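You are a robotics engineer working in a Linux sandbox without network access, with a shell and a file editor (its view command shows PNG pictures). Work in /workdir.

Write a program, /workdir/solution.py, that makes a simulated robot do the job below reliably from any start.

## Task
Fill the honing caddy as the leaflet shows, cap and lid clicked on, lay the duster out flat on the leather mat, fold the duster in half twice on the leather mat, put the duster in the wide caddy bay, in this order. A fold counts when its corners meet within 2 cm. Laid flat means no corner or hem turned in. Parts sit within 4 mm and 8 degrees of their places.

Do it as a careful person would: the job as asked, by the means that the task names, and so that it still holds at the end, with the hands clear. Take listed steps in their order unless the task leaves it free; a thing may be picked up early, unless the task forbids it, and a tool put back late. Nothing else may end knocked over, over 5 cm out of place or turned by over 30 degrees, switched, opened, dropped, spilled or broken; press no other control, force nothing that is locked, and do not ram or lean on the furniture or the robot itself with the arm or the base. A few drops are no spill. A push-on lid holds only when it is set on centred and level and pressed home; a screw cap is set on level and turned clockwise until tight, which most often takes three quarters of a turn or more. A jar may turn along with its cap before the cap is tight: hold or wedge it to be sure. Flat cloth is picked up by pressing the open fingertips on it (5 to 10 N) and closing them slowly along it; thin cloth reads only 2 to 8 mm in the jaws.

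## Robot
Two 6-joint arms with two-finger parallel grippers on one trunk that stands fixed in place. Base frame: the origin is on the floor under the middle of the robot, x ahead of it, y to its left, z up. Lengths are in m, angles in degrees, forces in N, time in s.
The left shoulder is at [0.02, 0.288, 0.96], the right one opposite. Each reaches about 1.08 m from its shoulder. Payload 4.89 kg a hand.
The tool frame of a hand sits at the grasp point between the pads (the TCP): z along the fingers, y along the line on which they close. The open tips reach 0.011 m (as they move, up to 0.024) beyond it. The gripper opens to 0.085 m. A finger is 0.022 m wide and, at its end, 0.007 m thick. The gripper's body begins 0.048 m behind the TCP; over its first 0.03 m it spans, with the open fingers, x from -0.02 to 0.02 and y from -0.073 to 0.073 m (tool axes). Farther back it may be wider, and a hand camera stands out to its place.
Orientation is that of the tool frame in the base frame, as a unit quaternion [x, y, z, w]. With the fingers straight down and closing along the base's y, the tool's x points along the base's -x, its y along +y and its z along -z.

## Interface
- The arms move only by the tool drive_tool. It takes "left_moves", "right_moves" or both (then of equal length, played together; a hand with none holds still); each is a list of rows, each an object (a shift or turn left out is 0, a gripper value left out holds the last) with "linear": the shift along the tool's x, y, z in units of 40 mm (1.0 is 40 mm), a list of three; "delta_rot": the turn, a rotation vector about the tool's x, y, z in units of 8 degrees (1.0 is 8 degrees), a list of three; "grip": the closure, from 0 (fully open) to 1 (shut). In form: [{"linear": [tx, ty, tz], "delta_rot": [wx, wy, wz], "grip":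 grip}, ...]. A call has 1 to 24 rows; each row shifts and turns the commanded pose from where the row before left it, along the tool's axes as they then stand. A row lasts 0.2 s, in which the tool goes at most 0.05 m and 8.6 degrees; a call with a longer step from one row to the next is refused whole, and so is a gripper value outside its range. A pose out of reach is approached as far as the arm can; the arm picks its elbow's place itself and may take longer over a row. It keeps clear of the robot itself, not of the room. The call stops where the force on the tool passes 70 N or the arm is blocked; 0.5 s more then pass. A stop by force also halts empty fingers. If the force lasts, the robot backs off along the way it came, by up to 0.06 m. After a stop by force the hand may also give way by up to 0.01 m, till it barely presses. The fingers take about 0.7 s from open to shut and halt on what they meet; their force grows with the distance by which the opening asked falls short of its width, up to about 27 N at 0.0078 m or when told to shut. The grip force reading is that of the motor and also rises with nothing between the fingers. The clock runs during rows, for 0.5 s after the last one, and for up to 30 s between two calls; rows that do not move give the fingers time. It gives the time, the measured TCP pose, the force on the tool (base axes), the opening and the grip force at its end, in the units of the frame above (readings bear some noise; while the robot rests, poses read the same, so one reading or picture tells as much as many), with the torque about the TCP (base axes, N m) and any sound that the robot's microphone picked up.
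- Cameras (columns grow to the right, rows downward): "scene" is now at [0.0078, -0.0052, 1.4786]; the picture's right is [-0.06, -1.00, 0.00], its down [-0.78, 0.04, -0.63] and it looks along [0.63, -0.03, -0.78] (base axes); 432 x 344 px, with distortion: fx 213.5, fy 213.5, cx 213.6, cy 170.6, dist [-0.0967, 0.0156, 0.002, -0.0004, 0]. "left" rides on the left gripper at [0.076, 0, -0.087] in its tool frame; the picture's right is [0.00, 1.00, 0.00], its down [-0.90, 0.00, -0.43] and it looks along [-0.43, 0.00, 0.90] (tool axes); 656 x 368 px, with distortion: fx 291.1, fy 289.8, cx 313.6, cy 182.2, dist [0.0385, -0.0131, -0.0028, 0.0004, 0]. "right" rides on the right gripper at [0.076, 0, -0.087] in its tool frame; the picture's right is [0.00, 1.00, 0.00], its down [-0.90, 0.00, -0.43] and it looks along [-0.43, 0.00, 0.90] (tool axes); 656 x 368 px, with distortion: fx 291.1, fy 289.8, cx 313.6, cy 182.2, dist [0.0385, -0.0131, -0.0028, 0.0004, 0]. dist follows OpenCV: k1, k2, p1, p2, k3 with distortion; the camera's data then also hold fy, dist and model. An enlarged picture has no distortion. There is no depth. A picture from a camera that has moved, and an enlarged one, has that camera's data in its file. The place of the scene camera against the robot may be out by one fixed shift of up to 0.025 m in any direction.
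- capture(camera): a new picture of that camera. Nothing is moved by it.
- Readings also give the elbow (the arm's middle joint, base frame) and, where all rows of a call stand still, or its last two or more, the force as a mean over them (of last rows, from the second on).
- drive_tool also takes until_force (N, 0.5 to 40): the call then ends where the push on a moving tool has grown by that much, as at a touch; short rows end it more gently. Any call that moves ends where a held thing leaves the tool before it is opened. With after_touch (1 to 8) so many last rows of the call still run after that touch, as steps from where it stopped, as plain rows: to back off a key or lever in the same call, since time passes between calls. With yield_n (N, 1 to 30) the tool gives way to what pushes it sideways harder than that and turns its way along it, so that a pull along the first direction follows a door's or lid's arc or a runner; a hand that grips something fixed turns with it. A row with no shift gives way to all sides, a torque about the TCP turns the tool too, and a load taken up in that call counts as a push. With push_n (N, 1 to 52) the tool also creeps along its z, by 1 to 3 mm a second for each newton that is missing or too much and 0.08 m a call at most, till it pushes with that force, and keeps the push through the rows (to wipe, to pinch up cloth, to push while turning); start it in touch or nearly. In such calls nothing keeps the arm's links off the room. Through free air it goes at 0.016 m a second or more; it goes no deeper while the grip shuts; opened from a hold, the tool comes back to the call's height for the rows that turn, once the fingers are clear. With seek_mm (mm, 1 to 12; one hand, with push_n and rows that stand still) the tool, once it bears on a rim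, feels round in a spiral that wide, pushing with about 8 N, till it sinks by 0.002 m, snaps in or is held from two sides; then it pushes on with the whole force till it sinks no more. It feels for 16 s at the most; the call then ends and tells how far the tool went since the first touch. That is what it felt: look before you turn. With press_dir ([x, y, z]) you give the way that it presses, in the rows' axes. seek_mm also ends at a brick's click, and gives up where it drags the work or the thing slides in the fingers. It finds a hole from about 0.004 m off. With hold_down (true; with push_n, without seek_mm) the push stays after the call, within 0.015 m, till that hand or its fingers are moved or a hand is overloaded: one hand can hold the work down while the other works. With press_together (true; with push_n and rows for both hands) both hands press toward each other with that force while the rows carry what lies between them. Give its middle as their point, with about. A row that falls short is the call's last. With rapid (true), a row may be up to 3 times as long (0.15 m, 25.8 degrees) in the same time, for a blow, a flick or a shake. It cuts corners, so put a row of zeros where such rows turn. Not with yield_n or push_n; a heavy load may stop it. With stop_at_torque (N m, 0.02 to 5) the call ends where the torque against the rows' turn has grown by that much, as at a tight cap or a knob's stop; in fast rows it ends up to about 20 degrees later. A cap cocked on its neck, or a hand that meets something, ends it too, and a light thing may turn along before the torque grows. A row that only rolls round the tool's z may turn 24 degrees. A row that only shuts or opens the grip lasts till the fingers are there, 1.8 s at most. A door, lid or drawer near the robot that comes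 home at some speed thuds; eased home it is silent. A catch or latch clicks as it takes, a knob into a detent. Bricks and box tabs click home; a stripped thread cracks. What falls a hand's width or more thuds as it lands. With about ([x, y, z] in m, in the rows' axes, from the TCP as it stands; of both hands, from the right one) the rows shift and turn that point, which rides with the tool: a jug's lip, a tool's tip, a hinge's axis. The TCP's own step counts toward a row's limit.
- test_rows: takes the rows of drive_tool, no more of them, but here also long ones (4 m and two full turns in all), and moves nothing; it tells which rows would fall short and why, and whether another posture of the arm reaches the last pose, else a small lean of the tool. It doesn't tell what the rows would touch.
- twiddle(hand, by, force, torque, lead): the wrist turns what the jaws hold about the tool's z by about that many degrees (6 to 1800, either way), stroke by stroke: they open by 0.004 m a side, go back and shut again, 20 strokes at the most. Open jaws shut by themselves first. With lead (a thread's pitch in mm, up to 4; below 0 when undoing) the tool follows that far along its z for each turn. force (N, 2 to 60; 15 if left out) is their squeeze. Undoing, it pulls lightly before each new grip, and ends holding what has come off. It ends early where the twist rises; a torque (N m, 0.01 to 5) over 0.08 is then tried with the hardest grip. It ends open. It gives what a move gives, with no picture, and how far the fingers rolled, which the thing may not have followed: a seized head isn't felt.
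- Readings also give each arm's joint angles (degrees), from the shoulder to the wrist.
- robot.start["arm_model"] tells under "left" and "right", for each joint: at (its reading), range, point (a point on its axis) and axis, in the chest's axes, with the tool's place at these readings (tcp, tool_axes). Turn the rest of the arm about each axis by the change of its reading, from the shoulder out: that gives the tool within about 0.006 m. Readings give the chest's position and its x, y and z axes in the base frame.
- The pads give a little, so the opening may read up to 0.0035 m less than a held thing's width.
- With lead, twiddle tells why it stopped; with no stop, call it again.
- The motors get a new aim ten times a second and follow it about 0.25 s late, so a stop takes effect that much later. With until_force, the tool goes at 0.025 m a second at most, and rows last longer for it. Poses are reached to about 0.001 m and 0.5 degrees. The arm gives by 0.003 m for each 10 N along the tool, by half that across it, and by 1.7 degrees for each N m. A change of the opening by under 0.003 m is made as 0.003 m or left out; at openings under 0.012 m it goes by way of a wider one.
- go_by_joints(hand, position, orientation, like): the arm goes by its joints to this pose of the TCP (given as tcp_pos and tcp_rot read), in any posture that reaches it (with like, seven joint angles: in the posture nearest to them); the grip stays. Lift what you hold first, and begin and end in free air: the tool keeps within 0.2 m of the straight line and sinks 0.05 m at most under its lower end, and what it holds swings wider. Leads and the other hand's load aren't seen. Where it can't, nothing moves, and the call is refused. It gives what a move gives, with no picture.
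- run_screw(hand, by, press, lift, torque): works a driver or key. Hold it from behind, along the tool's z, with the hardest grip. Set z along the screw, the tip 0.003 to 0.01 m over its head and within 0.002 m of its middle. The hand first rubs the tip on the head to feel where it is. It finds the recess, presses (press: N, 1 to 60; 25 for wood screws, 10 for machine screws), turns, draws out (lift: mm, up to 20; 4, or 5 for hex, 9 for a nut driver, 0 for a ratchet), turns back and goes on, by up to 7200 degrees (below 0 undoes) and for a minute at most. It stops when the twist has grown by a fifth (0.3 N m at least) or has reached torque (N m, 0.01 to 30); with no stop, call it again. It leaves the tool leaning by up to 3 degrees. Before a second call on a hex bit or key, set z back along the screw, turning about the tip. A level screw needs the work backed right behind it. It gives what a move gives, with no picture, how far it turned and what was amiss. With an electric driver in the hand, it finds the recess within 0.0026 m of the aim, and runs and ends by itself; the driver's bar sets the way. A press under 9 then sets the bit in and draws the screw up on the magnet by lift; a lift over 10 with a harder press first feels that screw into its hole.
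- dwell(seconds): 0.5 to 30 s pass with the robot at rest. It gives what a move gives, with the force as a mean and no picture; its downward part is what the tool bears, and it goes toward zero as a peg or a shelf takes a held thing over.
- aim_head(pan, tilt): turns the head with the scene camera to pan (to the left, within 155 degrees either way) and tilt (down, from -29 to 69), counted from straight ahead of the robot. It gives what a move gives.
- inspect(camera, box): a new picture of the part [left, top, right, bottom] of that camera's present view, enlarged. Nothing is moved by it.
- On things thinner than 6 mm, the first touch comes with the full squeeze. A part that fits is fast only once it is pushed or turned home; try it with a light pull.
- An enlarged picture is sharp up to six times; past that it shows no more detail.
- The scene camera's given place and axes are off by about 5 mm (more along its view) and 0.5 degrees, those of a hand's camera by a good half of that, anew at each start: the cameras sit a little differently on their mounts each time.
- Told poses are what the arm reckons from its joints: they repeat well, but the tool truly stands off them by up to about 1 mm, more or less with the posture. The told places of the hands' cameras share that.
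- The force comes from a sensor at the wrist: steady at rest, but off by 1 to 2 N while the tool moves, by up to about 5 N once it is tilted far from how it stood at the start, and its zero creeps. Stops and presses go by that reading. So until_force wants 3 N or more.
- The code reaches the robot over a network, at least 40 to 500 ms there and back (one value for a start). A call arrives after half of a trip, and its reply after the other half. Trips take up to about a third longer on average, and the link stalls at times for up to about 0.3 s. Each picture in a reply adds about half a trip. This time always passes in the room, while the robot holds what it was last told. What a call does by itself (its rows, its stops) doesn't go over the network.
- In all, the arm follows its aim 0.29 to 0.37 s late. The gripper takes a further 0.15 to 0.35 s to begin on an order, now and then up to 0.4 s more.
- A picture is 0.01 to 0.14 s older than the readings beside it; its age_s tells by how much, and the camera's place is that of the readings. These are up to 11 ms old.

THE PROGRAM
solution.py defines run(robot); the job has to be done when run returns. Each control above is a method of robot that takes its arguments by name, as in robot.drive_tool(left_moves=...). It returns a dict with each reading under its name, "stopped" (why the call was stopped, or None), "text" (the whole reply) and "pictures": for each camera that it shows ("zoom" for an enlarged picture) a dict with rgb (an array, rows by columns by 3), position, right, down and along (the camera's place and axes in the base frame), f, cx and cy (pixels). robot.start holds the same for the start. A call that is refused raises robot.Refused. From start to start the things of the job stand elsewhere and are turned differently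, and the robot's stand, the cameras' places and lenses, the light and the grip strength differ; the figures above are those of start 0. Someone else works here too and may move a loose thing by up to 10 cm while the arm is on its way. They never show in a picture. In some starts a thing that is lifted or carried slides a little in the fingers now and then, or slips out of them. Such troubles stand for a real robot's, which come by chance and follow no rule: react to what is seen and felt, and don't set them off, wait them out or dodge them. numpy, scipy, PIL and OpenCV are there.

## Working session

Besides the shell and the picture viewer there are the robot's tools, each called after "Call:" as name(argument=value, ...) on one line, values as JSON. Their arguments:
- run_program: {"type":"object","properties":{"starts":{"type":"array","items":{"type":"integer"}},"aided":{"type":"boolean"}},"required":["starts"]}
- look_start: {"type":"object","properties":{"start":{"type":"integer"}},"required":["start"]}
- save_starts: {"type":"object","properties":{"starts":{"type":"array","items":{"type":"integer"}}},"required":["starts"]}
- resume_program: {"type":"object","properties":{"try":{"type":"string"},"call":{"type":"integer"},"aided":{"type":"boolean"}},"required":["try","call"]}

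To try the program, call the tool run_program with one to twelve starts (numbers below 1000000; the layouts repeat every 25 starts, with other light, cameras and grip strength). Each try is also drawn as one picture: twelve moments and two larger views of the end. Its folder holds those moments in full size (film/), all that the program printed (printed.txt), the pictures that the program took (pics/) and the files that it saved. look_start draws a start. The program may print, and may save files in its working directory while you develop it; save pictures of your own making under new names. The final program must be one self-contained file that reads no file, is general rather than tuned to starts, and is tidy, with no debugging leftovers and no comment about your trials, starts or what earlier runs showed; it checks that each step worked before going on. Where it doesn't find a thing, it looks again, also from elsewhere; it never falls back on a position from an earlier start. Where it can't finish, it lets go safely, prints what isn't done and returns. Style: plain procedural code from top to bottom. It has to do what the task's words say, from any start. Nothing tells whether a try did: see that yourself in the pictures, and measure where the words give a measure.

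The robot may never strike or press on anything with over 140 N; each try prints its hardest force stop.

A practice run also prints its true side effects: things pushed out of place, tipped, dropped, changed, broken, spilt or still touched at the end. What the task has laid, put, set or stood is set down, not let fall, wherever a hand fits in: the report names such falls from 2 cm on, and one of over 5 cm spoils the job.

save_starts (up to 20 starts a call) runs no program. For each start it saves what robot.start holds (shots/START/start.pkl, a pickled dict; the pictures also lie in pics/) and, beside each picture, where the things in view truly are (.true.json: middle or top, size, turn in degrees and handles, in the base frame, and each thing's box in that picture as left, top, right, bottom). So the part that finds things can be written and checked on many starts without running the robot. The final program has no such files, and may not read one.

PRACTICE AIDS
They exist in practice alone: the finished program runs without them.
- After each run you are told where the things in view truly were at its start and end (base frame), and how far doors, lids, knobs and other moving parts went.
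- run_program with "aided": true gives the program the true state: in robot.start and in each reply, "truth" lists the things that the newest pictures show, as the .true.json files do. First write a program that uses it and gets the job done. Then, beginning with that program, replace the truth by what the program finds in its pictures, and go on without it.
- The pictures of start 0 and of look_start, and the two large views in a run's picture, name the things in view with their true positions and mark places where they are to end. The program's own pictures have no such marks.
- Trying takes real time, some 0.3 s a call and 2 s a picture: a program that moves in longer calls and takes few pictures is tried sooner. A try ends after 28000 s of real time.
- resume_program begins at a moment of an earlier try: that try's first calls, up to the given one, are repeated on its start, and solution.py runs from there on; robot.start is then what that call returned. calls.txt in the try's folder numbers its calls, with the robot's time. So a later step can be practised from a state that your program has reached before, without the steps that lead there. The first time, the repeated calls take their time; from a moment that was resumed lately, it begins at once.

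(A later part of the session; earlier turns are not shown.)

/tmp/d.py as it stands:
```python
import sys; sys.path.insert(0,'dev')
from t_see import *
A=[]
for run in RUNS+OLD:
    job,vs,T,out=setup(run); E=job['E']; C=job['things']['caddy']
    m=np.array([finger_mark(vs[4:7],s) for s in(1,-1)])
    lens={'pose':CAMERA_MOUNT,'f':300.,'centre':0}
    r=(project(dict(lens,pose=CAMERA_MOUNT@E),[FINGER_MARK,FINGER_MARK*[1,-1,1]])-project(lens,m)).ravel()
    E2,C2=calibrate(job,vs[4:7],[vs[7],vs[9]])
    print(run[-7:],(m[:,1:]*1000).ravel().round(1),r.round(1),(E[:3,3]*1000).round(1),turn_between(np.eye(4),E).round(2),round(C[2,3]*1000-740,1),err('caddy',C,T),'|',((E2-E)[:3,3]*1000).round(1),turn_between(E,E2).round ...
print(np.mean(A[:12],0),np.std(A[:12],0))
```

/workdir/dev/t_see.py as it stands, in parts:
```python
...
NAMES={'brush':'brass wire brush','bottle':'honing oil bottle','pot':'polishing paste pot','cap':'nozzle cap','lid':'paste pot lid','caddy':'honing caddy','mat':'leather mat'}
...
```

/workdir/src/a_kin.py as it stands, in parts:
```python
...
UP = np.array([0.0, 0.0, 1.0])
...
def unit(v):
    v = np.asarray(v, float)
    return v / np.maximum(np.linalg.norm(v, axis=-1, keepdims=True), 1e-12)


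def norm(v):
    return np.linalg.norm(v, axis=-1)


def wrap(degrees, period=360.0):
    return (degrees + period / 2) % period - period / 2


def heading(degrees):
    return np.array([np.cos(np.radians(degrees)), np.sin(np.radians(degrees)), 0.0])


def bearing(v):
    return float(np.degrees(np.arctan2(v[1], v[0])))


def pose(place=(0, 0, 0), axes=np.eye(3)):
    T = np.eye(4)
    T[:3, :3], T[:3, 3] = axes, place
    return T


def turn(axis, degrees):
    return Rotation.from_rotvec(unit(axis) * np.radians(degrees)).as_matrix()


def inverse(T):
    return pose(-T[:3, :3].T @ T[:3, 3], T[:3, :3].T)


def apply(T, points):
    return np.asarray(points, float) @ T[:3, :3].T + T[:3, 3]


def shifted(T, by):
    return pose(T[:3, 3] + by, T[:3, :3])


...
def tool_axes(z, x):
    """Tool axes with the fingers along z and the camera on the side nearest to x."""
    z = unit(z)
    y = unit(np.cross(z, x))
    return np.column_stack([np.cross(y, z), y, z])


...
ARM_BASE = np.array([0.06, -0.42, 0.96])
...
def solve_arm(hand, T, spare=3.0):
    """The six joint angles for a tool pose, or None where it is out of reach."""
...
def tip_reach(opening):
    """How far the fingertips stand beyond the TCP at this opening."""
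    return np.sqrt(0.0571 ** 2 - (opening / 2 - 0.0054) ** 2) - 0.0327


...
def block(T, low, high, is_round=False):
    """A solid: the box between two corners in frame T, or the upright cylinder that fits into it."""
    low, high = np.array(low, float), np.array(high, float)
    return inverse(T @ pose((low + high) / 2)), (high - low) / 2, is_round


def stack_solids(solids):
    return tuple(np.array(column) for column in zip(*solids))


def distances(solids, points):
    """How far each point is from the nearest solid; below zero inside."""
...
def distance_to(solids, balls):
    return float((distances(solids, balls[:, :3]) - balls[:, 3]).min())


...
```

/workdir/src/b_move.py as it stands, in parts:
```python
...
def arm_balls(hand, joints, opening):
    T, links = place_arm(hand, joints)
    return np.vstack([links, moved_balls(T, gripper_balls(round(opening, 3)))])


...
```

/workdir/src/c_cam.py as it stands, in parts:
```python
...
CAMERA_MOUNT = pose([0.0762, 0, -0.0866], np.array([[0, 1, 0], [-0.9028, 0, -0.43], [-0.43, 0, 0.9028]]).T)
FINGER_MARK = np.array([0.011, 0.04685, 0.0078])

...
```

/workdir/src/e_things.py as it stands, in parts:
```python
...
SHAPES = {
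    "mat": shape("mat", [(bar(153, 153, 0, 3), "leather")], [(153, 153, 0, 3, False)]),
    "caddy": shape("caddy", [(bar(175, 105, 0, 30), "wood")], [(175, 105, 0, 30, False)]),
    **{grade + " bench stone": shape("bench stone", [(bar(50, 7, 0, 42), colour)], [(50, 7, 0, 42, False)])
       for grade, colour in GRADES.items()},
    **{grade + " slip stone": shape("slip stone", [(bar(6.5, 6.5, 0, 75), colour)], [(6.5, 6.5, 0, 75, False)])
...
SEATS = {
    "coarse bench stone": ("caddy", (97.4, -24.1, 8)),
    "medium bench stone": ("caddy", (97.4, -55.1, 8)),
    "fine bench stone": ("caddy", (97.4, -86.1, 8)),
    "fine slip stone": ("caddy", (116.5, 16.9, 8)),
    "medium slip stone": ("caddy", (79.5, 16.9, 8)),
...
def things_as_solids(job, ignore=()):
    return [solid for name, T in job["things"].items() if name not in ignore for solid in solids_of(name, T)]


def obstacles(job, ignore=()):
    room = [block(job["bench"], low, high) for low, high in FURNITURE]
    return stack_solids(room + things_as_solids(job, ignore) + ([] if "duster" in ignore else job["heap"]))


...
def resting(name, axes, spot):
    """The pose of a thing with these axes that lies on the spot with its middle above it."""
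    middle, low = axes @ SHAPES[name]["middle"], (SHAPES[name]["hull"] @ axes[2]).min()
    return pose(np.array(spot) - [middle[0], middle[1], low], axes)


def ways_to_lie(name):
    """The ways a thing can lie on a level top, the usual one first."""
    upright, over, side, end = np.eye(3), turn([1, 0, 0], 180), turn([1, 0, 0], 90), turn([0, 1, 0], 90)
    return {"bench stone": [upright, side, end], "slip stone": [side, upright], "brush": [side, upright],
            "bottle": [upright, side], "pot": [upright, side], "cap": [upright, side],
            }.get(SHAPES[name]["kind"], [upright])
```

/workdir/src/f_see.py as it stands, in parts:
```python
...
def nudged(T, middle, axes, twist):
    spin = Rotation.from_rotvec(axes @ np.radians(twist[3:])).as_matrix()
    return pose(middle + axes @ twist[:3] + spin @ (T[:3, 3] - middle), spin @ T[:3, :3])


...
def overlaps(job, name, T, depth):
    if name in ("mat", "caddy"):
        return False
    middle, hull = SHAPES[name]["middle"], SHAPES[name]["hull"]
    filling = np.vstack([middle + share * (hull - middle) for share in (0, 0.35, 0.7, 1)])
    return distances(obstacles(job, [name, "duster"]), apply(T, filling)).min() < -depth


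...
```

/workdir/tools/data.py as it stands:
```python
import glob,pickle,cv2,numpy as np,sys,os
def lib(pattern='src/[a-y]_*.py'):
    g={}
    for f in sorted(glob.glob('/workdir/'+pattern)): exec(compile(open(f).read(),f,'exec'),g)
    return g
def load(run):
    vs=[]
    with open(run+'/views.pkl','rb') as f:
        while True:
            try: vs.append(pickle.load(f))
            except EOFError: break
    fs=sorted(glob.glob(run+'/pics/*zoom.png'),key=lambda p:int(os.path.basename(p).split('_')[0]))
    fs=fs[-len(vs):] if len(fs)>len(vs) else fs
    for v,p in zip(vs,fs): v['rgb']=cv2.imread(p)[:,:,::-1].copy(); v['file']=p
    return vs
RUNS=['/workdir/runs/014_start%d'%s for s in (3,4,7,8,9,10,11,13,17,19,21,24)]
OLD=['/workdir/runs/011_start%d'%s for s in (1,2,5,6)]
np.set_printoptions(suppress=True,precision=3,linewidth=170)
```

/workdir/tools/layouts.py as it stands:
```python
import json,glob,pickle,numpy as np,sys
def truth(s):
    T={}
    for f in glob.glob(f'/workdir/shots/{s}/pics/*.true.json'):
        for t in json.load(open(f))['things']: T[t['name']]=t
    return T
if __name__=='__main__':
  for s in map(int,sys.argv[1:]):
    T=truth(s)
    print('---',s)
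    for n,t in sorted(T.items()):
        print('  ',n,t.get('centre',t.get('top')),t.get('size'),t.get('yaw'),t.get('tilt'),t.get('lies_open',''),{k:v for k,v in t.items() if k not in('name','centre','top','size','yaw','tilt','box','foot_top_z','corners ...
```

```bash
cd /workdir && sed -i 's/FINGER_MARK = np.array(\[0.011, 0.04685, 0.0078\])/FINGER_MARK = np.array([0.011, 0.04695, 0.0075])/' src/c_cam.py && python /tmp/d.py | tail -1 && cat > src/h_plan.py <<'EOF'


# ---------------------------------------------------------------- choosing grasps

@functools.lru_cache(maxsize=None)
def grasps(name):
    """Ways to hold a part: the tool's pose in the part's frame, the width held and how awkward it is."""
    kind, found = SHAPES[name]["kind"], []

    def add(width, x, z, tilt, cost, frame=np.eye(4)):
        for roll in (0, 180):
            axes = turn([0, 1, 0], tilt) @ tool_axes(-UP, heading(roll))
            found.append((frame @ pose([x, 0, z], axes) @ pose((0.011 - tip_reach(width)) * UP), width, cost))

    for tilt in (0, 12, 22, 30, 37, 45, 52, 60, 70, 80, 90, 105, 120, 135):
        corner = 0.011 * np.abs(heading(tilt)).sum()
        if kind == "bench stone" and tilt <= 60:
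            for x in (0, 0.018, -0.018, 0.034):
                add(0.014, x, 0.0245 + corner, tilt, tilt / 30 + 50 * abs(x))
            if tilt == 45:
                add(0.042, 0.034, corner - 0.005, tilt, 5, pose(0.021 * UP, turn([1, 0, 0], 90)))
        elif kind in ("slip stone", "brush"):
            for z in (0.061, 0.048) if tilt < 90 else (0.04,):
                add(0.013, corner - 0.0045 if tilt > 25 else 0, z, tilt, abs(tilt - 45) / 20 + 60 * (0.061 - z) if tilt < 90 else tilt / 45)
        elif SHAPES[name]["round"] and tilt <= 70:
            width = 2 * SHAPES[name]["solids"][0][0]
            add(width, 0, {"bottle": 0.037, "pot": 0.0245, "cap": 0.004, "lid": 0.002}[kind] + corner, tilt, tilt / 20)
            if kind == "cap" and tilt == 45:
                add(width, corner - 0.007, 0.014, tilt, 5)
    return sorted(found, key=lambda grasp: grasp[2])


@functools.lru_cache(maxsize=None)
def symmetries(name):
    kind, middle = SHAPES[name]["kind"], SHAPES[name]["middle"]
    step = 15 if SHAPES[name]["round"] else 180 if kind == "bench stone" else 90
    return [pose(middle, turn(UP, spin) @ turn([1, 0, 0], flip)) @ pose(-middle)
            for flip in ((0, 180) if "stone" in kind else (0,)) for spin in range(0, 360, step)]


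def way_out(T):
    return unit(UP - T[:3, 2])


def posture_cost(T, opening, solids, heap):
    """How ill the right arm stands with the tool at T and on its way out from there; infinite where it can't."""
    if T[2, 2] > -0.15:
        return np.inf
    postures = [solve_arm("right", shifted(T, back * way_out(T)), spare=7) for back in (0, 0.012, 0.03, 0.06)]
    if any(joints is None for joints in postures):
        return np.inf
    cost = 0.0
    for joints in postures:
        balls = arm_balls("right", joints, opening)
        room = distances(solids, balls[:, :3]) - 1.1 * balls[:, 3]
        if room.min() < 0.0008:
            return np.inf
        cost = max(cost, 0.012 / (room[balls[:, 3] > 0].min() + 0.002))
    if heap is not None:
        cost += 200 * max(0.0, 0.015 - distance_to(heap, arm_balls("right", postures[0], opening)))
    return cost + max(0, 45 - postures[0][2]) / 12 + abs(postures[0][5]) / 200


def best_hold(job, name, T, grasp, spare):
    """The cost of the easiest of the like ways to have this grasp on a part at T, and the part's pose for it."""
    solids, heap = obstacles(job, [name, "duster"]), stack_solids(job["heap"]) if job["heap"] else None
    return min(((posture_cost(T @ S @ grasp[0], grasp[1] + spare, solids, heap), T @ S) for S in symmetries(name)),
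               key=lambda option: option[0])


def plan_carry(job, name, start, end):
    """The easiest way to take a part from one pose to another: cost, grasp and both poses; or None."""
    best = None
    for grasp in grasps(name):
        if best and grasp[2] + 1 > best[0]:
            break
        taking, first = best_hold(job, name, start, grasp, TAKING_ROOM)
        if taking < np.inf:
            leaving, last = best_hold(job, name, end, grasp, LEAVING_ROOM)
            if grasp[2] + taking + leaving < (best[0] if best else np.inf):
                best = grasp[2] + taking + leaving, grasp, first, last
    return best


def free_spots(job, name):
    """Roomy places on the bare bench or the mat, the nearest to the part first."""
    grid = apply(job["bench"], [(u, v, 0) for u in np.arange(-0.06, 0.7, 0.02) for v in np.arange(-0.28, 0.0, 0.02)])
    room = distances(obstacles(job, [name]), grid + 0.06 * UP)
    low = distances(stack_solids(things_as_solids(job, [name, "mat"]) + job["heap"]), grid + 0.005 * UP)
    inset = 0.153 - np.abs(apply(inverse(job["things"]["mat"]), grid)[:, :2]).max(1)
    spots = (grid + 0.003 * UP * (inset > 0)[:, None])[(room > 0.055) & (low > 0.07) & (np.abs(inset) > 0.06)]
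    spots = spots[norm((spots - ARM_BASE)[:, :2]) < 0.86]
    chosen = []
    for spot in sorted(spots, key=lambda spot: norm(spot - job["things"][name][:3, 3]) + 1.5 * norm(spot - ARM_BASE)):
        if all(norm(spot - other_spot) > 0.09 for other_spot in chosen):
            chosen.append(spot)
    return chosen[:3]


def seat_of(job, name):
    holder, place = SEATS[name]
    return job["things"][holder] @ pose(np.array(place) / 1000)


def plan_step(job, name):
    """The next carry of a part, and whether it ends in the seat; if not, it ends where a new grasp will do."""
    start, seat = job["things"][name], seat_of(job, name)
    direct = plan_carry(job, name, start, seat)
    best, least = direct, direct[0] - 8 if direct else np.inf
    for spot in free_spots(job, name) if least > 2 else ():
        for axes in ways_to_lie(name):
            for yaw in [0] if SHAPES[name]["round"] and axes[2, 2] > 0.9 else range(0, 360, 30):
                halfway = resting(name, turn(UP, yaw) @ axes, spot)
                first = plan_carry(job, name, start, halfway)
                second = first and plan_carry(job, name, halfway, seat)
                if second and 0.3 * first[0] + second[0] - 8 < least:
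                    best, least = first, 0.3 * first[0] + second[0] - 8
            if best is not direct:
                return best, False
    return best, True
EOF
cat >> src/e_things.py <<'EOF'
TAKING_ROOM, LEAVING_ROOM = 0.012, 0.005
EOF
cat > dev/t_plan.py <<'EOF'
import sys; sys.path.insert(0,'dev')
from t_see import *
def world(s):
    T=truth(s)
    for r in glob.glob('runs/01[14]_start%d'%s): T.update(load(r)[10]['truth'])
    if os.path.exists('shots/%d'%(s+25)): T=dict(truth(s+25),**T)
    job={'things':{},'heap':[]}; job['bench']=pose([*T['leather mat']['top'][:2],.74],turn(UP,-45))
    for n in SHAPES:
        t=T.get(NAMES.get(n,n))
        if not t: continue
        c=t.get('centre',t.get('top')); yaw=t['yaw']
        if 'slip' in n: yaw=45
        if n=='brush': yaw=135
        job['things'][n]=resting(n,turn(UP,yaw)@ways_to_lie(n)[0],[*c[:2],.74])
    job['heap']=[block(pose([*T['duster']['centre'][:2],.74]),(-.1,-.1,0),(.1,.1,.05),True)]
    return job
def tl(T): j=solve_arm('right',T); return '%d/b%d/r%d'%(np.degrees(np.arccos(-T[2,2].clip(-1,1)))+.5,j[2],j[5])
if __name__=='__main__':
  for s in map(int,sys.argv[1:]):
    job=world(s); out=[]; t0=time.time()
    for n in SEATS:
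        if n not in job['things']: out.append('?'); job['things'][n]=seat_of(job,n); continue
        for k in range(2):
            t=time.time(); p,final=plan_step(job,n)
            if p is None: out.append(n+' NONE'); break
            if not final or p[0]>7: out.append('%s%s %.1f %s %s %.0fs'%(n,'' if final else ' VIA',p[0],tl(p[2]@p[1][0]),tl(p[3]@p[1][0]),time.time()-t))
            job['things'][n]=p[3]
            if final: break
        job['things'][n]=seat_of(job,n)
    print(s,*out,round(time.time()-t0),sep=' | ',flush=True)
EOF
(OMP_NUM_THREADS=1 python dev/t_plan.py 0 1 2 3 4 5 > /tmp/a.txt 2>&1 &  OMP_NUM_THREADS=1 python dev/t_plan.py 6 7 8 9 10 11 >/tmp/b.txt 2>&1; wait); cat /tmp/a.txt /tmp/b.txt
```

```text
[ 0.234 -0.04  -0.596  0.008 -0.597  0.357  0.436  0.713] [0.255 0.175 0.485 0.218 1.472 2.261 3.395 0.586]
0 | pot VIA 4.0 45/b31/r-4 45/b125/r-5 2s | 6
1 | brush VIA 3.4 0/b41/r-62 0/b118/r6 2s | pot VIA 5.5 45/b21/r-37 45/b139/r-9 2s | lid 8.8 22/b127/r-109 22/b36/r-67 2s | 8
2 | brush VIA 3.9 15/b45/r-57 15/b86/r56 2s | 5
3 | brush VIA 3.9 15/b51/r-58 15/b58/r91 2s | pot NONE | lid NONE | 17
4 | brush VIA 3.3 0/b52/r117 0/b53/r-16 1s | pot VIA 3.9 45/b33/r-17 45/b92/r-1 1s | 6
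5 | brush VIA 4.0 15/b41/r-57 15/b58/r91 2s | bottle NONE | pot NONE | 17
6 | brush VIA 4.5 30/b45/r-67 30/b87/r57 3s | bottle 7.1 37/b16/r-9 37/b39/r-46 0s | pot NONE | lid NONE | 30
7 | fine bench stone NONE | brush VIA 3.8 15/b49/r-57 15/b91/r57 2s | pot 7.7 30/b20/r-30 30/b25/r81 0s | 8
8 | brush VIA 3.8 15/b54/r-58 15/b63/r78 2s | pot 7.5 30/b21/r-9 30/b25/r82 0s | 5
9 | brush VIA 4.9 30/b42/r-56 30/b54/r96 2s | bottle 8.5 52/b20/r-6 52/b36/r49 0s | pot NONE | 18
10 | brush VIA 4.0 15/b47/r-57 15/b58/r88 2s | bottle 7.1 37/b12/r-13 37/b46/r-33 0s | pot NONE | lid NONE | 32
11 | brush VIA 3.3 0/b53/r-63 0/b107/r59 2s | pot 7.6 30/b25/r0 30/b19/r86 0s | 4
```

```bash
cd /workdir && sed -i 's/FINGER_MARK = np.array(\[0.011, 0.04695, 0.0075\])/FINGER_MARK = np.array([0.011, 0.0468, 0.008])/' src/c_cam.py && cat > /tmp/e.py <<'EOF'
import sys; sys.path.insert(0,'dev')
from t_plan import *
import pickle
print([(j['range']) for j in pickle.load(open('shots/0/start.pkl','rb'))['arm_model']['right']['joints']] if 0 else str(pickle.load(open('shots/0/start.pkl','rb'))['arm_model']['right'])[:900])
for s in range(25):
    job=world(s); r=lambda T: round(norm((T[:3,3]-ARM_BASE)[:2]),3)
    th=job['things']; f=th['fine bench stone']
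    print(s,'wells',r(seat_of(job,'bottle')),r(seat_of(job,'pot')),'bottle',r(th['bottle']),'pot',r(th['pot']) if 'pot' in th else None,'fine',r(f),round(wrap(bearing(f[:,0])-bearing(f[:3,3]-ARM_BASE),180)),'holes',r(seat_of(job,'coarse slip stone')),r(seat_of(job,'brush')),'slot',r(seat_of(job,'coarse bench stone')),'caddy',apply(inverse(job['bench']),th['caddy'][:3,3])[:2],round(bearing(th['caddy'][:,0])))
EOF
python /tmp/e.py
```

```text
{'at': [-9.65, -6.1, 0.0, 105.71, 99.58, 89.99, -9.66], 'range': [[-170.0, 170.0], [-95.0, 112.0], [0.0, 0.0], [2.0, 164.0], [-66.0, 273.0], [-170.0, 170.0], [-175.0, 175.0]], 'point': [[0.06, -0.42, 0.0], [0.0831, -0.284, 0.0], [0.0831, -0.284, 0.0], [0.0167, -0.4055, 0.4226], [0.3977, -0.4703, 0.3571], [0.419, -0.3451, 0.3571], [0.5175, -0.3618, 0.2571]], 'axis': [[0.0, 0.0, 1.0], [0.1676, 0.9859, 0.0], [0.0, 0.0, 0.0], [0.1676, 0.9859, 0.0], [-0.1676, -0.9859, 0.0], [-0.9859, 0.1676, 0.0006], [-0.0006, 0.0002, -1.0]], 'slides': [False, False, False, False, False, False, False], 'tcp': [0.5174, -0.3618, 0.115], 'tool_axes': [[-1.0, -0.0002, 0.0006], [-0.0003, 1.0, 0.0002], [-0.0006, 0.0002, -1.0]]}
0 wells 0.898 0.942 bottle 0.968 pot 1.043 fine 0.898 31 holes 0.846 0.916 slot 0.848 caddy [ 0.366 -0.091] -42
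1 wells 0.888 0.933 bottle 1.0 pot 1.039 fine 0.745 -48 holes 0.836 0.908 slot 0.84 caddy [ 0.361 -0.133] -45
2 wells 0.767 0.734 bottle 1.013 pot 0.97 fine 0.652 -50 holes 0.822 0.775 slot 0.834 caddy [ 0.39  -0.098] 134
3 wells 0.962 1.0 bottle 0.964 pot 1.041 fine 0.815 -50 holes 0.908 0.968 slot 0.903 caddy [ 0.38  -0.123] -47
4 wells 0.872 0.918 bottle 0.965 pot 1.036 fine 0.948 -71 holes 0.82 0.893 slot 0.825 caddy [ 0.373 -0.127] -42
5 wells 0.955 0.994 bottle 1.072 pot 0.996 fine 0.799 -38 holes 0.902 0.963 slot 0.897 caddy [ 0.36 -0.12] -45
6 wells 0.984 1.031 bottle 1.05 pot 0.989 fine 0.878 -42 holes 0.933 1.007 slot 0.939 caddy [ 0.357 -0.098] -42
7 wells 0.869 0.912 bottle 0.88 pot 1.02 fine 0.971 73 holes 0.817 0.884 slot 0.816 caddy [ 0.36  -0.121] -45
8 wells 0.869 0.911 bottle 0.965 pot 1.026 fine 0.734 -39 holes 0.816 0.882 slot 0.815 caddy [ 0.353 -0.117] -45
9 wells 0.953 0.992 bottle 1.071 pot 1.008 fine 0.773 -50 holes 0.899 0.962 slot 0.896 caddy [ 0.357 -0.121] -44
10 wells 0.981 1.016 bottle 1.054 pot 0.942 fine 0.798 -62 holes 0.927 0.981 slot 0.917 caddy [ 0.357 -0.087] -48
11 wells 0.873 0.91 bottle 0.924 pot 1.019 fine 0.689 -63 holes 0.819 0.879 slot 0.813 caddy [ 0.349 -0.108] -49
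12 wells 0.858 0.902 bottle 0.89 pot 1.033 fine 0.929 82 holes 0.806 0.876 slot 0.808 caddy [ 0.35  -0.128] -43
13 wells 0.871 0.916 bottle 0.95 pot 1.054 fine 0.901 38 holes 0.819 0.891 slot 0.823 caddy [ 0.359 -0.103] -46
14 wells 0.9 0.939 bottle 0.986 pot 1.036 fine 0.767 -30 holes 0.846 0.909 slot 0.842 caddy [ 0.375 -0.094] -48
15 wells 0.877 0.915 bottle 0.89 pot 1.027 fine 0.956 34 holes 0.823 0.885 slot 0.819 caddy [ 0.358 -0.11 ] -48
16 wells 0.888 0.929 bottle 1.02 pot 1.042 fine 0.899 31 holes 0.835 0.901 slot 0.834 caddy [ 0.373 -0.107] -46
17 wells 0.932 0.965 bottle 0.921 pot 1.044 fine 1.017 7 holes 0.877 0.931 slot 0.867 caddy [ 0.354 -0.092] -50
18 wells 0.913 0.953 bottle 0.944 pot 0.78 fine 0.988 68 holes 0.859 0.923 slot 0.857 caddy [ 0.36 -0.12] -45
19 wells 0.884 0.929 bottle 0.896 pot 1.058 fine 1.019 -31 holes 0.832 0.904 slot 0.836 caddy [ 0.366 -0.108] -41
20 wells 0.94 0.979 bottle 1.055 pot 1.031 fine 0.973 -40 holes 0.887 0.948 slot 0.882 caddy [ 0.357 -0.135] -45
21 wells 0.98 1.013 bottle 1.077 pot 1.008 fine 0.857 -37 holes 0.925 0.979 slot 0.915 caddy [ 0.365 -0.093] -49
22 wells 0.903 0.944 bottle 1.062 pot 0.988 fine 0.661 -46 holes 0.85 0.915 slot 0.848 caddy [ 0.354 -0.127] -44
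23 wells 0.874 0.918 bottle 0.932 pot 1.059 fine 0.749 -46 holes 0.822 0.892 slot 0.824 caddy [ 0.366 -0.12 ] -43
24 wells 0.955 0.994 bottle 1.075 pot 1.022 fine 1.001 44 holes 0.902 0.963 slot 0.897 caddy [ 0.361 -0.12 ] -45
```

```bash
cd /workdir && python - <<'EOF'
s=open('src/h_plan.py').read()
s=s.replace('step = 15 if','step = 5 if').replace("spare=7) for back in (0, 0.012, 0.03, 0.06)]\n    if any(joints is None for joints in postures):\n        return np.inf\n    cost = 0.0\n    for joints in postures:\n","XX")
old=s[s.index('def posture_cost'):s.index('def plan_carry')]
new='''def posture_cost(T, opening, solids, heap, limit=np.inf):
    """How ill the right arm stands with the tool at T and on its way out from there; infinite where it can't."""
    joints = solve_arm("right", T)
    if joints is None or T[2, 2] > -0.15:
        return np.inf
    strain, crowding = max(0, 45 - joints[2]) / 12 + abs(joints[5]) / 200, 0.0
    for back in (0, 0.012, 0.03, 0.06):
        joints = solve_arm("right", shifted(T, back * way_out(T)))
        if joints is None or strain + crowding >= limit:
            return np.inf
        balls = arm_balls("right", joints, opening)
        room = distances(solids, balls[:, :3]) - 1.1 * balls[:, 3]
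        if room.min() < 0.0008:
            return np.inf
        crowding = max(crowding, 0.012 / (room[balls[:, 3] > 0].min() + 0.002))
        if heap is not None and back == 0:
            strain += 200 * max(0.0, 0.015 - distance_to(heap, balls))
    return strain + crowding


def best_hold(job, name, T, grasp, spare, twist=0):
    """The cost of the easiest of the like ways to have this grasp on a part at T, and the part's pose for it.

    With a twist, the closing fingers turn the part by that much where it stands."""
    solids, heap = obstacles(job, [name, "duster"]), stack_solids(job["heap"]) if job["heap"] else None
    least, best = np.inf, T
    for S in symmetries(name):
        turned = T @ S
        if twist:
            turned = nudged(turned, apply(turned @ grasp[0], 0.013 * UP), np.eye(3), np.array([0, 0, 0, 0, 0, twist]))
            if overlaps(job, name, turned, 0.001):
                continue
        cost = posture_cost(turned @ grasp[0], grasp[1] + spare, solids, heap, least)
        if cost < least:
            least, best = cost, turned
    return least, best


'''
s=s.replace(old,new)
old=s[s.index('def plan_carry'):s.index('def free_spots')]
new='''def takings(job, name, T):
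    """The grasps with which a part can be taken where it lies: cost, grasp, the part's pose and the opening."""
    for twists in ((0,), (20, -20), (35, -35))[:3 if SHAPES[name]["kind"] == "bench stone" else 1]:
        found = []
        for grasp, twist in itertools.product(grasps(name), twists):
            if grasp[2] < min([option[0] for option in found], default=np.inf) + 2.5:
                spare = TAKING_ROOM + 0.0006 * abs(twist)
                cost, held = best_hold(job, name, T, grasp, spare, twist)
                found.append((cost + grasp[2], grasp, held, grasp[1] + spare))
        if min(option[0] for option in found) < 7:
            break
    return sorted([option for option in found if option[0] < np.inf], key=lambda option: option[0])


def plan_carry(job, name, options, end):
    """The easiest of these ways to take a part that also sets it down at the end pose, or None."""
    best = None
    for taking, grasp, first, opening in options:
        if best is None or taking + 0.5 < best["cost"]:
            leaving, last = best_hold(job, name, end, grasp, LEAVING_ROOM)
            if taking + leaving < (best["cost"] if best else np.inf):
                best = {"cost": taking + leaving, "grasp": grasp[0], "width": grasp[1], "opening": opening, "from": first, "to": last}
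    return best


'''
s=s.replace(old,new)
s=s[:s.index('def plan_step')]+'''def plan_step(job, name):
    """The next carry of a part, and whether it ends in the seat; if not, it ends where a new grasp will do."""
    options, seat = takings(job, name, job["things"][name]), seat_of(job, name)
    direct = plan_carry(job, name, options, seat)
    if not options or (direct and direct["cost"] < 11):
        return direct, True
    for spot, axes in itertools.product(free_spots(job, name), ways_to_lie(name)):
        detours = []
        for yaw in [0] if SHAPES[name]["round"] and axes[2, 2] > 0.9 else range(0, 360, 30):
            halfway = resting(name, turn(UP, yaw) @ axes, spot)
            first = plan_carry(job, name, options, halfway)
            second = first and plan_carry(job, name, takings(job, name, halfway), seat)
            if second and (direct is None or second["cost"] < direct["cost"] - 3):
                detours.append((0.3 * first["cost"] + second["cost"], first))
        if detours:
            return min(detours, key=lambda detour: detour[0])[1], False
    return direct, True
'''
open('src/h_plan.py','w').write(s)
s=open('dev/t_plan.py').read()
s=s.replace("if not final or p[0]>7","if not final or p['cost']>7 or k").replace("p[0],tl(p[2]@p[1][0]),tl(p[3]@p[1][0])","p['cost'],tl(p['from']@p['grasp']),tl(p['to']@p['grasp'])").replace("=p[3]","=p['to']")
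open('dev/t_plan.py','w').write(s)
EOF
(OMP_NUM_THREADS=1 python dev/t_plan.py 3 5 6 7 4 > /tmp/a.txt 2>&1 &  OMP_NUM_THREADS=1 python dev/t_plan.py 10 18 21 24 19 >/tmp/b.txt 2>&1; wait); cat /tmp/a.txt /tmp/b.txt
```

```text
3 | brush VIA 3.9 15/b51/r-58 15/b58/r91 2s | brush 1.5 45/b59/r66 45/b55/r-42 0s | pot NONE | lid 7.4 22/b119/r-44 22/b10/r-36 1s | 20
5 | brush VIA 4.0 15/b41/r-57 15/b58/r91 2s | brush 1.5 45/b59/r66 45/b56/r-43 0s | bottle NONE | pot NONE | 20
6 | brush VIA 4.5 30/b45/r-67 30/b87/r57 2s | brush 2.3 38/b47/r36 52/b37/r-50 0s | bottle 7.1 37/b16/r-9 37/b39/r-46 0s | pot NONE | lid NONE | 36
7 | brush VIA 3.8 15/b49/r-57 15/b91/r57 2s | brush 1.4 45/b55/r32 45/b75/r-50 0s | pot 7.0 30/b22/r-25 30/b31/r75 1s | 9
4 | brush VIA 3.3 0/b52/r117 0/b53/r-16 2s | brush 1.7 45/b93/r-15 45/b71/r125 0s | pot 7.8 30/b11/r-10 30/b32/r71 0s | 6
10 | brush VIA 4.0 15/b47/r-57 15/b58/r88 2s | brush 1.5 45/b54/r62 45/b52/r-38 0s | bottle 7.0 37/b13/r-8 37/b46/r-33 0s | pot NONE | lid NONE | 35
18 | brush VIA 3.5 0/b48/r-60 0/b51/r107 2s | brush 1.7 45/b70/r94 45/b66/r-47 0s | 9
21 | brush VIA 3.8 15/b49/r-58 15/b61/r89 2s | brush 1.5 45/b59/r63 45/b53/r-38 0s | bottle VIA 5.9 52/b14/r-6 52/b111/r-4 1s | bottle 3.2 30/b103/r0 30/b40/r-34 1s | pot NONE | cap 9.1 30/b135/r-45 30/b44/r-3 2s | lid NONE | 36
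24 | brush VIA 3.7 15/b46/r-56 15/b98/r55 2s | brush 1.3 45/b63/r30 45/b56/r-43 0s | bottle NONE | pot NONE | 27
19 | pot VIA 4.9 45/b22/r-11 45/b116/r0 1s | pot 3.7 12/b99/r0 12/b27/r-65 1s | 7
```

```bash
cd /workdir && cat > /tmp/e.py <<'EOF'
import sys; sys.path.insert(0,'dev')
from t_plan import *
def why(s,n,where):
    job=world(s)
    for m in SEATS:
        if m==n: break
        job['things'][m]=seat_of(job,m)
    T=seat_of(job,n) if where else job['things'][n]; solids=obstacles(job,[n,'duster']); print('==',s,n)
    for G,w,c in grasps(n):
        best=(-1,)
        for S in symmetries(n):
            H=T@S@G; j=solve_arm('right',H)
            if j is None: continue
            b=arm_balls('right',j,w+.005); r=distances(solids,b[:,:3])-b[:,3]; k=r.argmin()
            if r[k]>best[0]: best=(round(r[k],4),(apply(inverse(H),b[k,:3])*1000).round(),b[k,3],apply(inverse(job['things']['caddy']),b[k,:3]).round(3),j.round())
        if best[0]>-1: print(round(c*20),'up' if G[2,0]>0 else 'low',*best)
why(3,'pot',1); why(6,'pot',1); why(6,'lid',1); why(5,'bottle',0); why(24,'bottle',0)
EOF
python /tmp/e.py
```

```text
== 3 pot
22 low 0.0009 [  0. -44. -78.] 0.016 [0.168 0.03  0.129] [ -0.  80.  16. 115.  78. -31.]
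22 up 0.0009 [ -0.  44. -78.] 0.016 [0.168 0.03  0.129] [ -0.  80.  16. 115.  78. 149.]
30 low -0.0041 [ -9. -49. -29.] 0.0065 [0.145 0.022 0.087] [  5.  76.  29. 133. 101.  20.]
30 up -0.0041 [  9.  50. -29.] 0.0065 [0.145 0.022 0.087] [   5.   76.   29.  133.  101. -160.]
37 low -0.0041 [  9. -41. -25.] 0.0065 [0.125 0.021 0.071] [  6.  74.  37. 146. 104.  19.]
37 up -0.0041 [ -9.  41. -25.] 0.0065 [0.125 0.021 0.071] [   6.   74.   37.  146.  104. -161.]
45 low -0.0051 [ 13. -28. -33.] 0.0065 [0.147 0.025 0.07 ] [ -3.  72.  48. 160.  69. -23.]
45 up -0.0051 [-13.  28. -33.] 0.0065 [0.147 0.025 0.07 ] [ -3.  72.  48. 160.  69. 157.]
52 low -0.009 [  9.  49. -29.] 0.0065 [0.07  0.085 0.065] [  5.  74.  49. 174.  99.   8.]
52 up -0.0056 [-13.  28. -33.] 0.0065 [0.146 0.023 0.065] [ -3.  73.  50. 171.  66. 159.]
60 low -0.0133 [  0.  12. -63.] 0.016 [0.146 0.008 0.084] [-10.  85.  22. 127.  32. -67.]
60 up -0.0107 [  0.  12. -63.] 0.016 [0.125 0.006 0.084] [ -4.  76.  51. 182.  63. 163.]
70 low -0.0129 [ 81.  -0. -99.] 0.021 [ 0.186 -0.048  0.008] [-11.  91.  17. 136.  23. -61.]
70 up -0.0084 [  0. -12. -63.] 0.016 [0.149 0.003 0.072] [-11.  91.  17. 136.  23. 119.]
== 6 pot
30 low -0.0071 [ -8. -50. -29.] 0.0065 [0.148 0.023 0.086] [  0.  84.  12. 127.  94.   6.]
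30 up -0.0075 [ -0.  44. -78.] 0.016 [0.156 0.014 0.125] [ -5.  86.   8. 120.  74. 151.]
37 low -0.0041 [  9. -40. -25.] 0.0065 [0.125 0.021 0.071] [  1.  80.  25. 141.  98.  11.]
37 up -0.0081 [ -9.  41. -25.] 0.0065 [0.121 0.022 0.071] [   2.   82.   21.  139.  101. -165.]
45 low -0.0051 [ 13. -28. -33.] 0.0065 [0.147 0.025 0.07 ] [ -7.  79.  31. 148.  63. -31.]
45 up -0.0051 [-13.  28. -33.] 0.0065 [0.147 0.025 0.07 ] [ -7.  79.  31. 148.  63. 149.]
52 low -0.009 [  9.  49. -29.] 0.0065 [0.07  0.085 0.065] [ -0.  78.  40. 170.  91.   1.]
52 up -0.0056 [-13.  28. -33.] 0.0065 [0.146 0.023 0.065] [ -8.  80.  35. 158.  59. 152.]
60 low -0.0187 [ 81.   0. -99.] 0.021 [ 0.13  -0.065  0.032] [-12.  87.  23. 151.  42. -40.]
60 up -0.0107 [  0.  12. -63.] 0.016 [0.125 0.006 0.084] [ -9.  82.  35. 170.  55. 156.]
70 low -0.0291 [ 81.   0. -99.] 0.021 [ 0.13  -0.06   0.008] [-13.  97.   9. 160.  35. -31.]
70 up -0.0173 [-107.  -65. -242.] 0.05 [ 0.065 -0.203  0.033] [-13.  97.   9. 160.  35. 149.]
== 6 lid
30 low -0.0035 [  0.  55. -48.] 0.0065 [0.068 0.067 0.115] [ -4.  83.  13. 123.  77. -24.]
30 up -0.0035 [ -0. -55. -48.] 0.0065 [0.068 0.067 0.115] [ -4.  83.  13. 123.  77. 156.]
37 low -0.0019 [  9. -42. -26.] 0.0065 [0.117 0.021 0.088] [  3.  83.  17. 134. 105.  20.]
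37 up -0.0019 [ -9.  42. -26.] 0.0065 [0.117 0.021 0.088] [   3.   83.   17.  134.  105. -160.]
45 low -0.0036 [  9. -42. -26.] 0.0065 [0.159 0.026 0.083] [ -6.  77.  34. 150.  66. -26.]
45 up -0.0036 [ -9.  42. -26.] 0.0065 [0.159 0.026 0.083] [ -6.  77.  34. 150.  66. 154.]
52 low -0.0056 [  9. -42. -26.] 0.0065 [0.158 0.024 0.079] [ -7.  77.  38. 161.  63. -24.]
52 up -0.0056 [ -9.  42. -26.] 0.0065 [0.158 0.024 0.079] [ -7.  77.  38. 161.  63. 156.]
60 low -0.0085 [  0.  44. -78.] 0.016 [0.042 0.063 0.108] [  1.  80.  40. 179.  97.   4.]
60 up -0.0063 [-13.  29. -33.] 0.0065 [0.147 0.02  0.074] [ -9.  81.  36. 169.  55. 156.]
70 low -0.0271 [ 81.   0. -99.] 0.021 [ 0.13  -0.06   0.024] [-13.  94.  13. 161.  35. -31.]
70 up -0.0102 [ -0.  25. -44.] 0.0065 [0.151 0.017 0.081] [-12.  91.  21. 170.  40. 154.]
== 5 bottle
45 low -0.0006 [  -0.    0. -122.] 0.04 [0.185 0.013 0.147] [ -2.  89.  10. 143.  79. -12.]
45 up -0.0006 [   0.    0. -122.] 0.04 [0.185 0.013 0.147] [ -2.  89.  10. 143.  79. 168.]
52 low 0.0029 [   0.   -0. -122.] 0.04 [ 0.196 -0.004  0.134] [ -5.  89.  15. 152.  68. -19.]
52 up 0.0029 [   0.    0. -122.] 0.04 [ 0.196 -0.004  0.134] [ -5.  89.  15. 152.  68. 161.]
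60 low -0.0033 [ -0.  44. -78.] 0.016 [0.17  0.031 0.096] [ -6.  93.  12. 160.  60. -20.]
60 up -0.0014 [  0. -44. -78.] 0.016 [0.165 0.037 0.096] [ -5.  91.  17. 164.  65. 164.]
70 low -0.0286 [ 124.   18. -242.] 0.05 [ 0.094 -0.15   0.021] [ -5.  96.  13. 178.  68.  -9.]
== 24 bottle
52 low 0.0005 [   0.    0. -122.] 0.04 [0.195 0.001 0.134] [ -5.  92.   9. 149.  66. -20.]
52 up 0.0005 [  -0.    0. -122.] 0.04 [0.195 0.001 0.134] [ -5.  92.   9. 149.  66. 160.]
60 low -0.0089 [ 81.   0. -99.] 0.021 [ 0.185 -0.028  0.037] [ -5.  93.  12. 161.  63. -17.]
60 up -0.0031 [   0.    0. -122.] 0.04 [ 0.192 -0.008  0.118] [ -5.  93.  12. 161.  63. 163.]
70 low -0.0304 [ 81.   0. -99.] 0.021 [ 0.166 -0.014  0.013] [ -3.  97.  12. 178.  72.  -7.]
```

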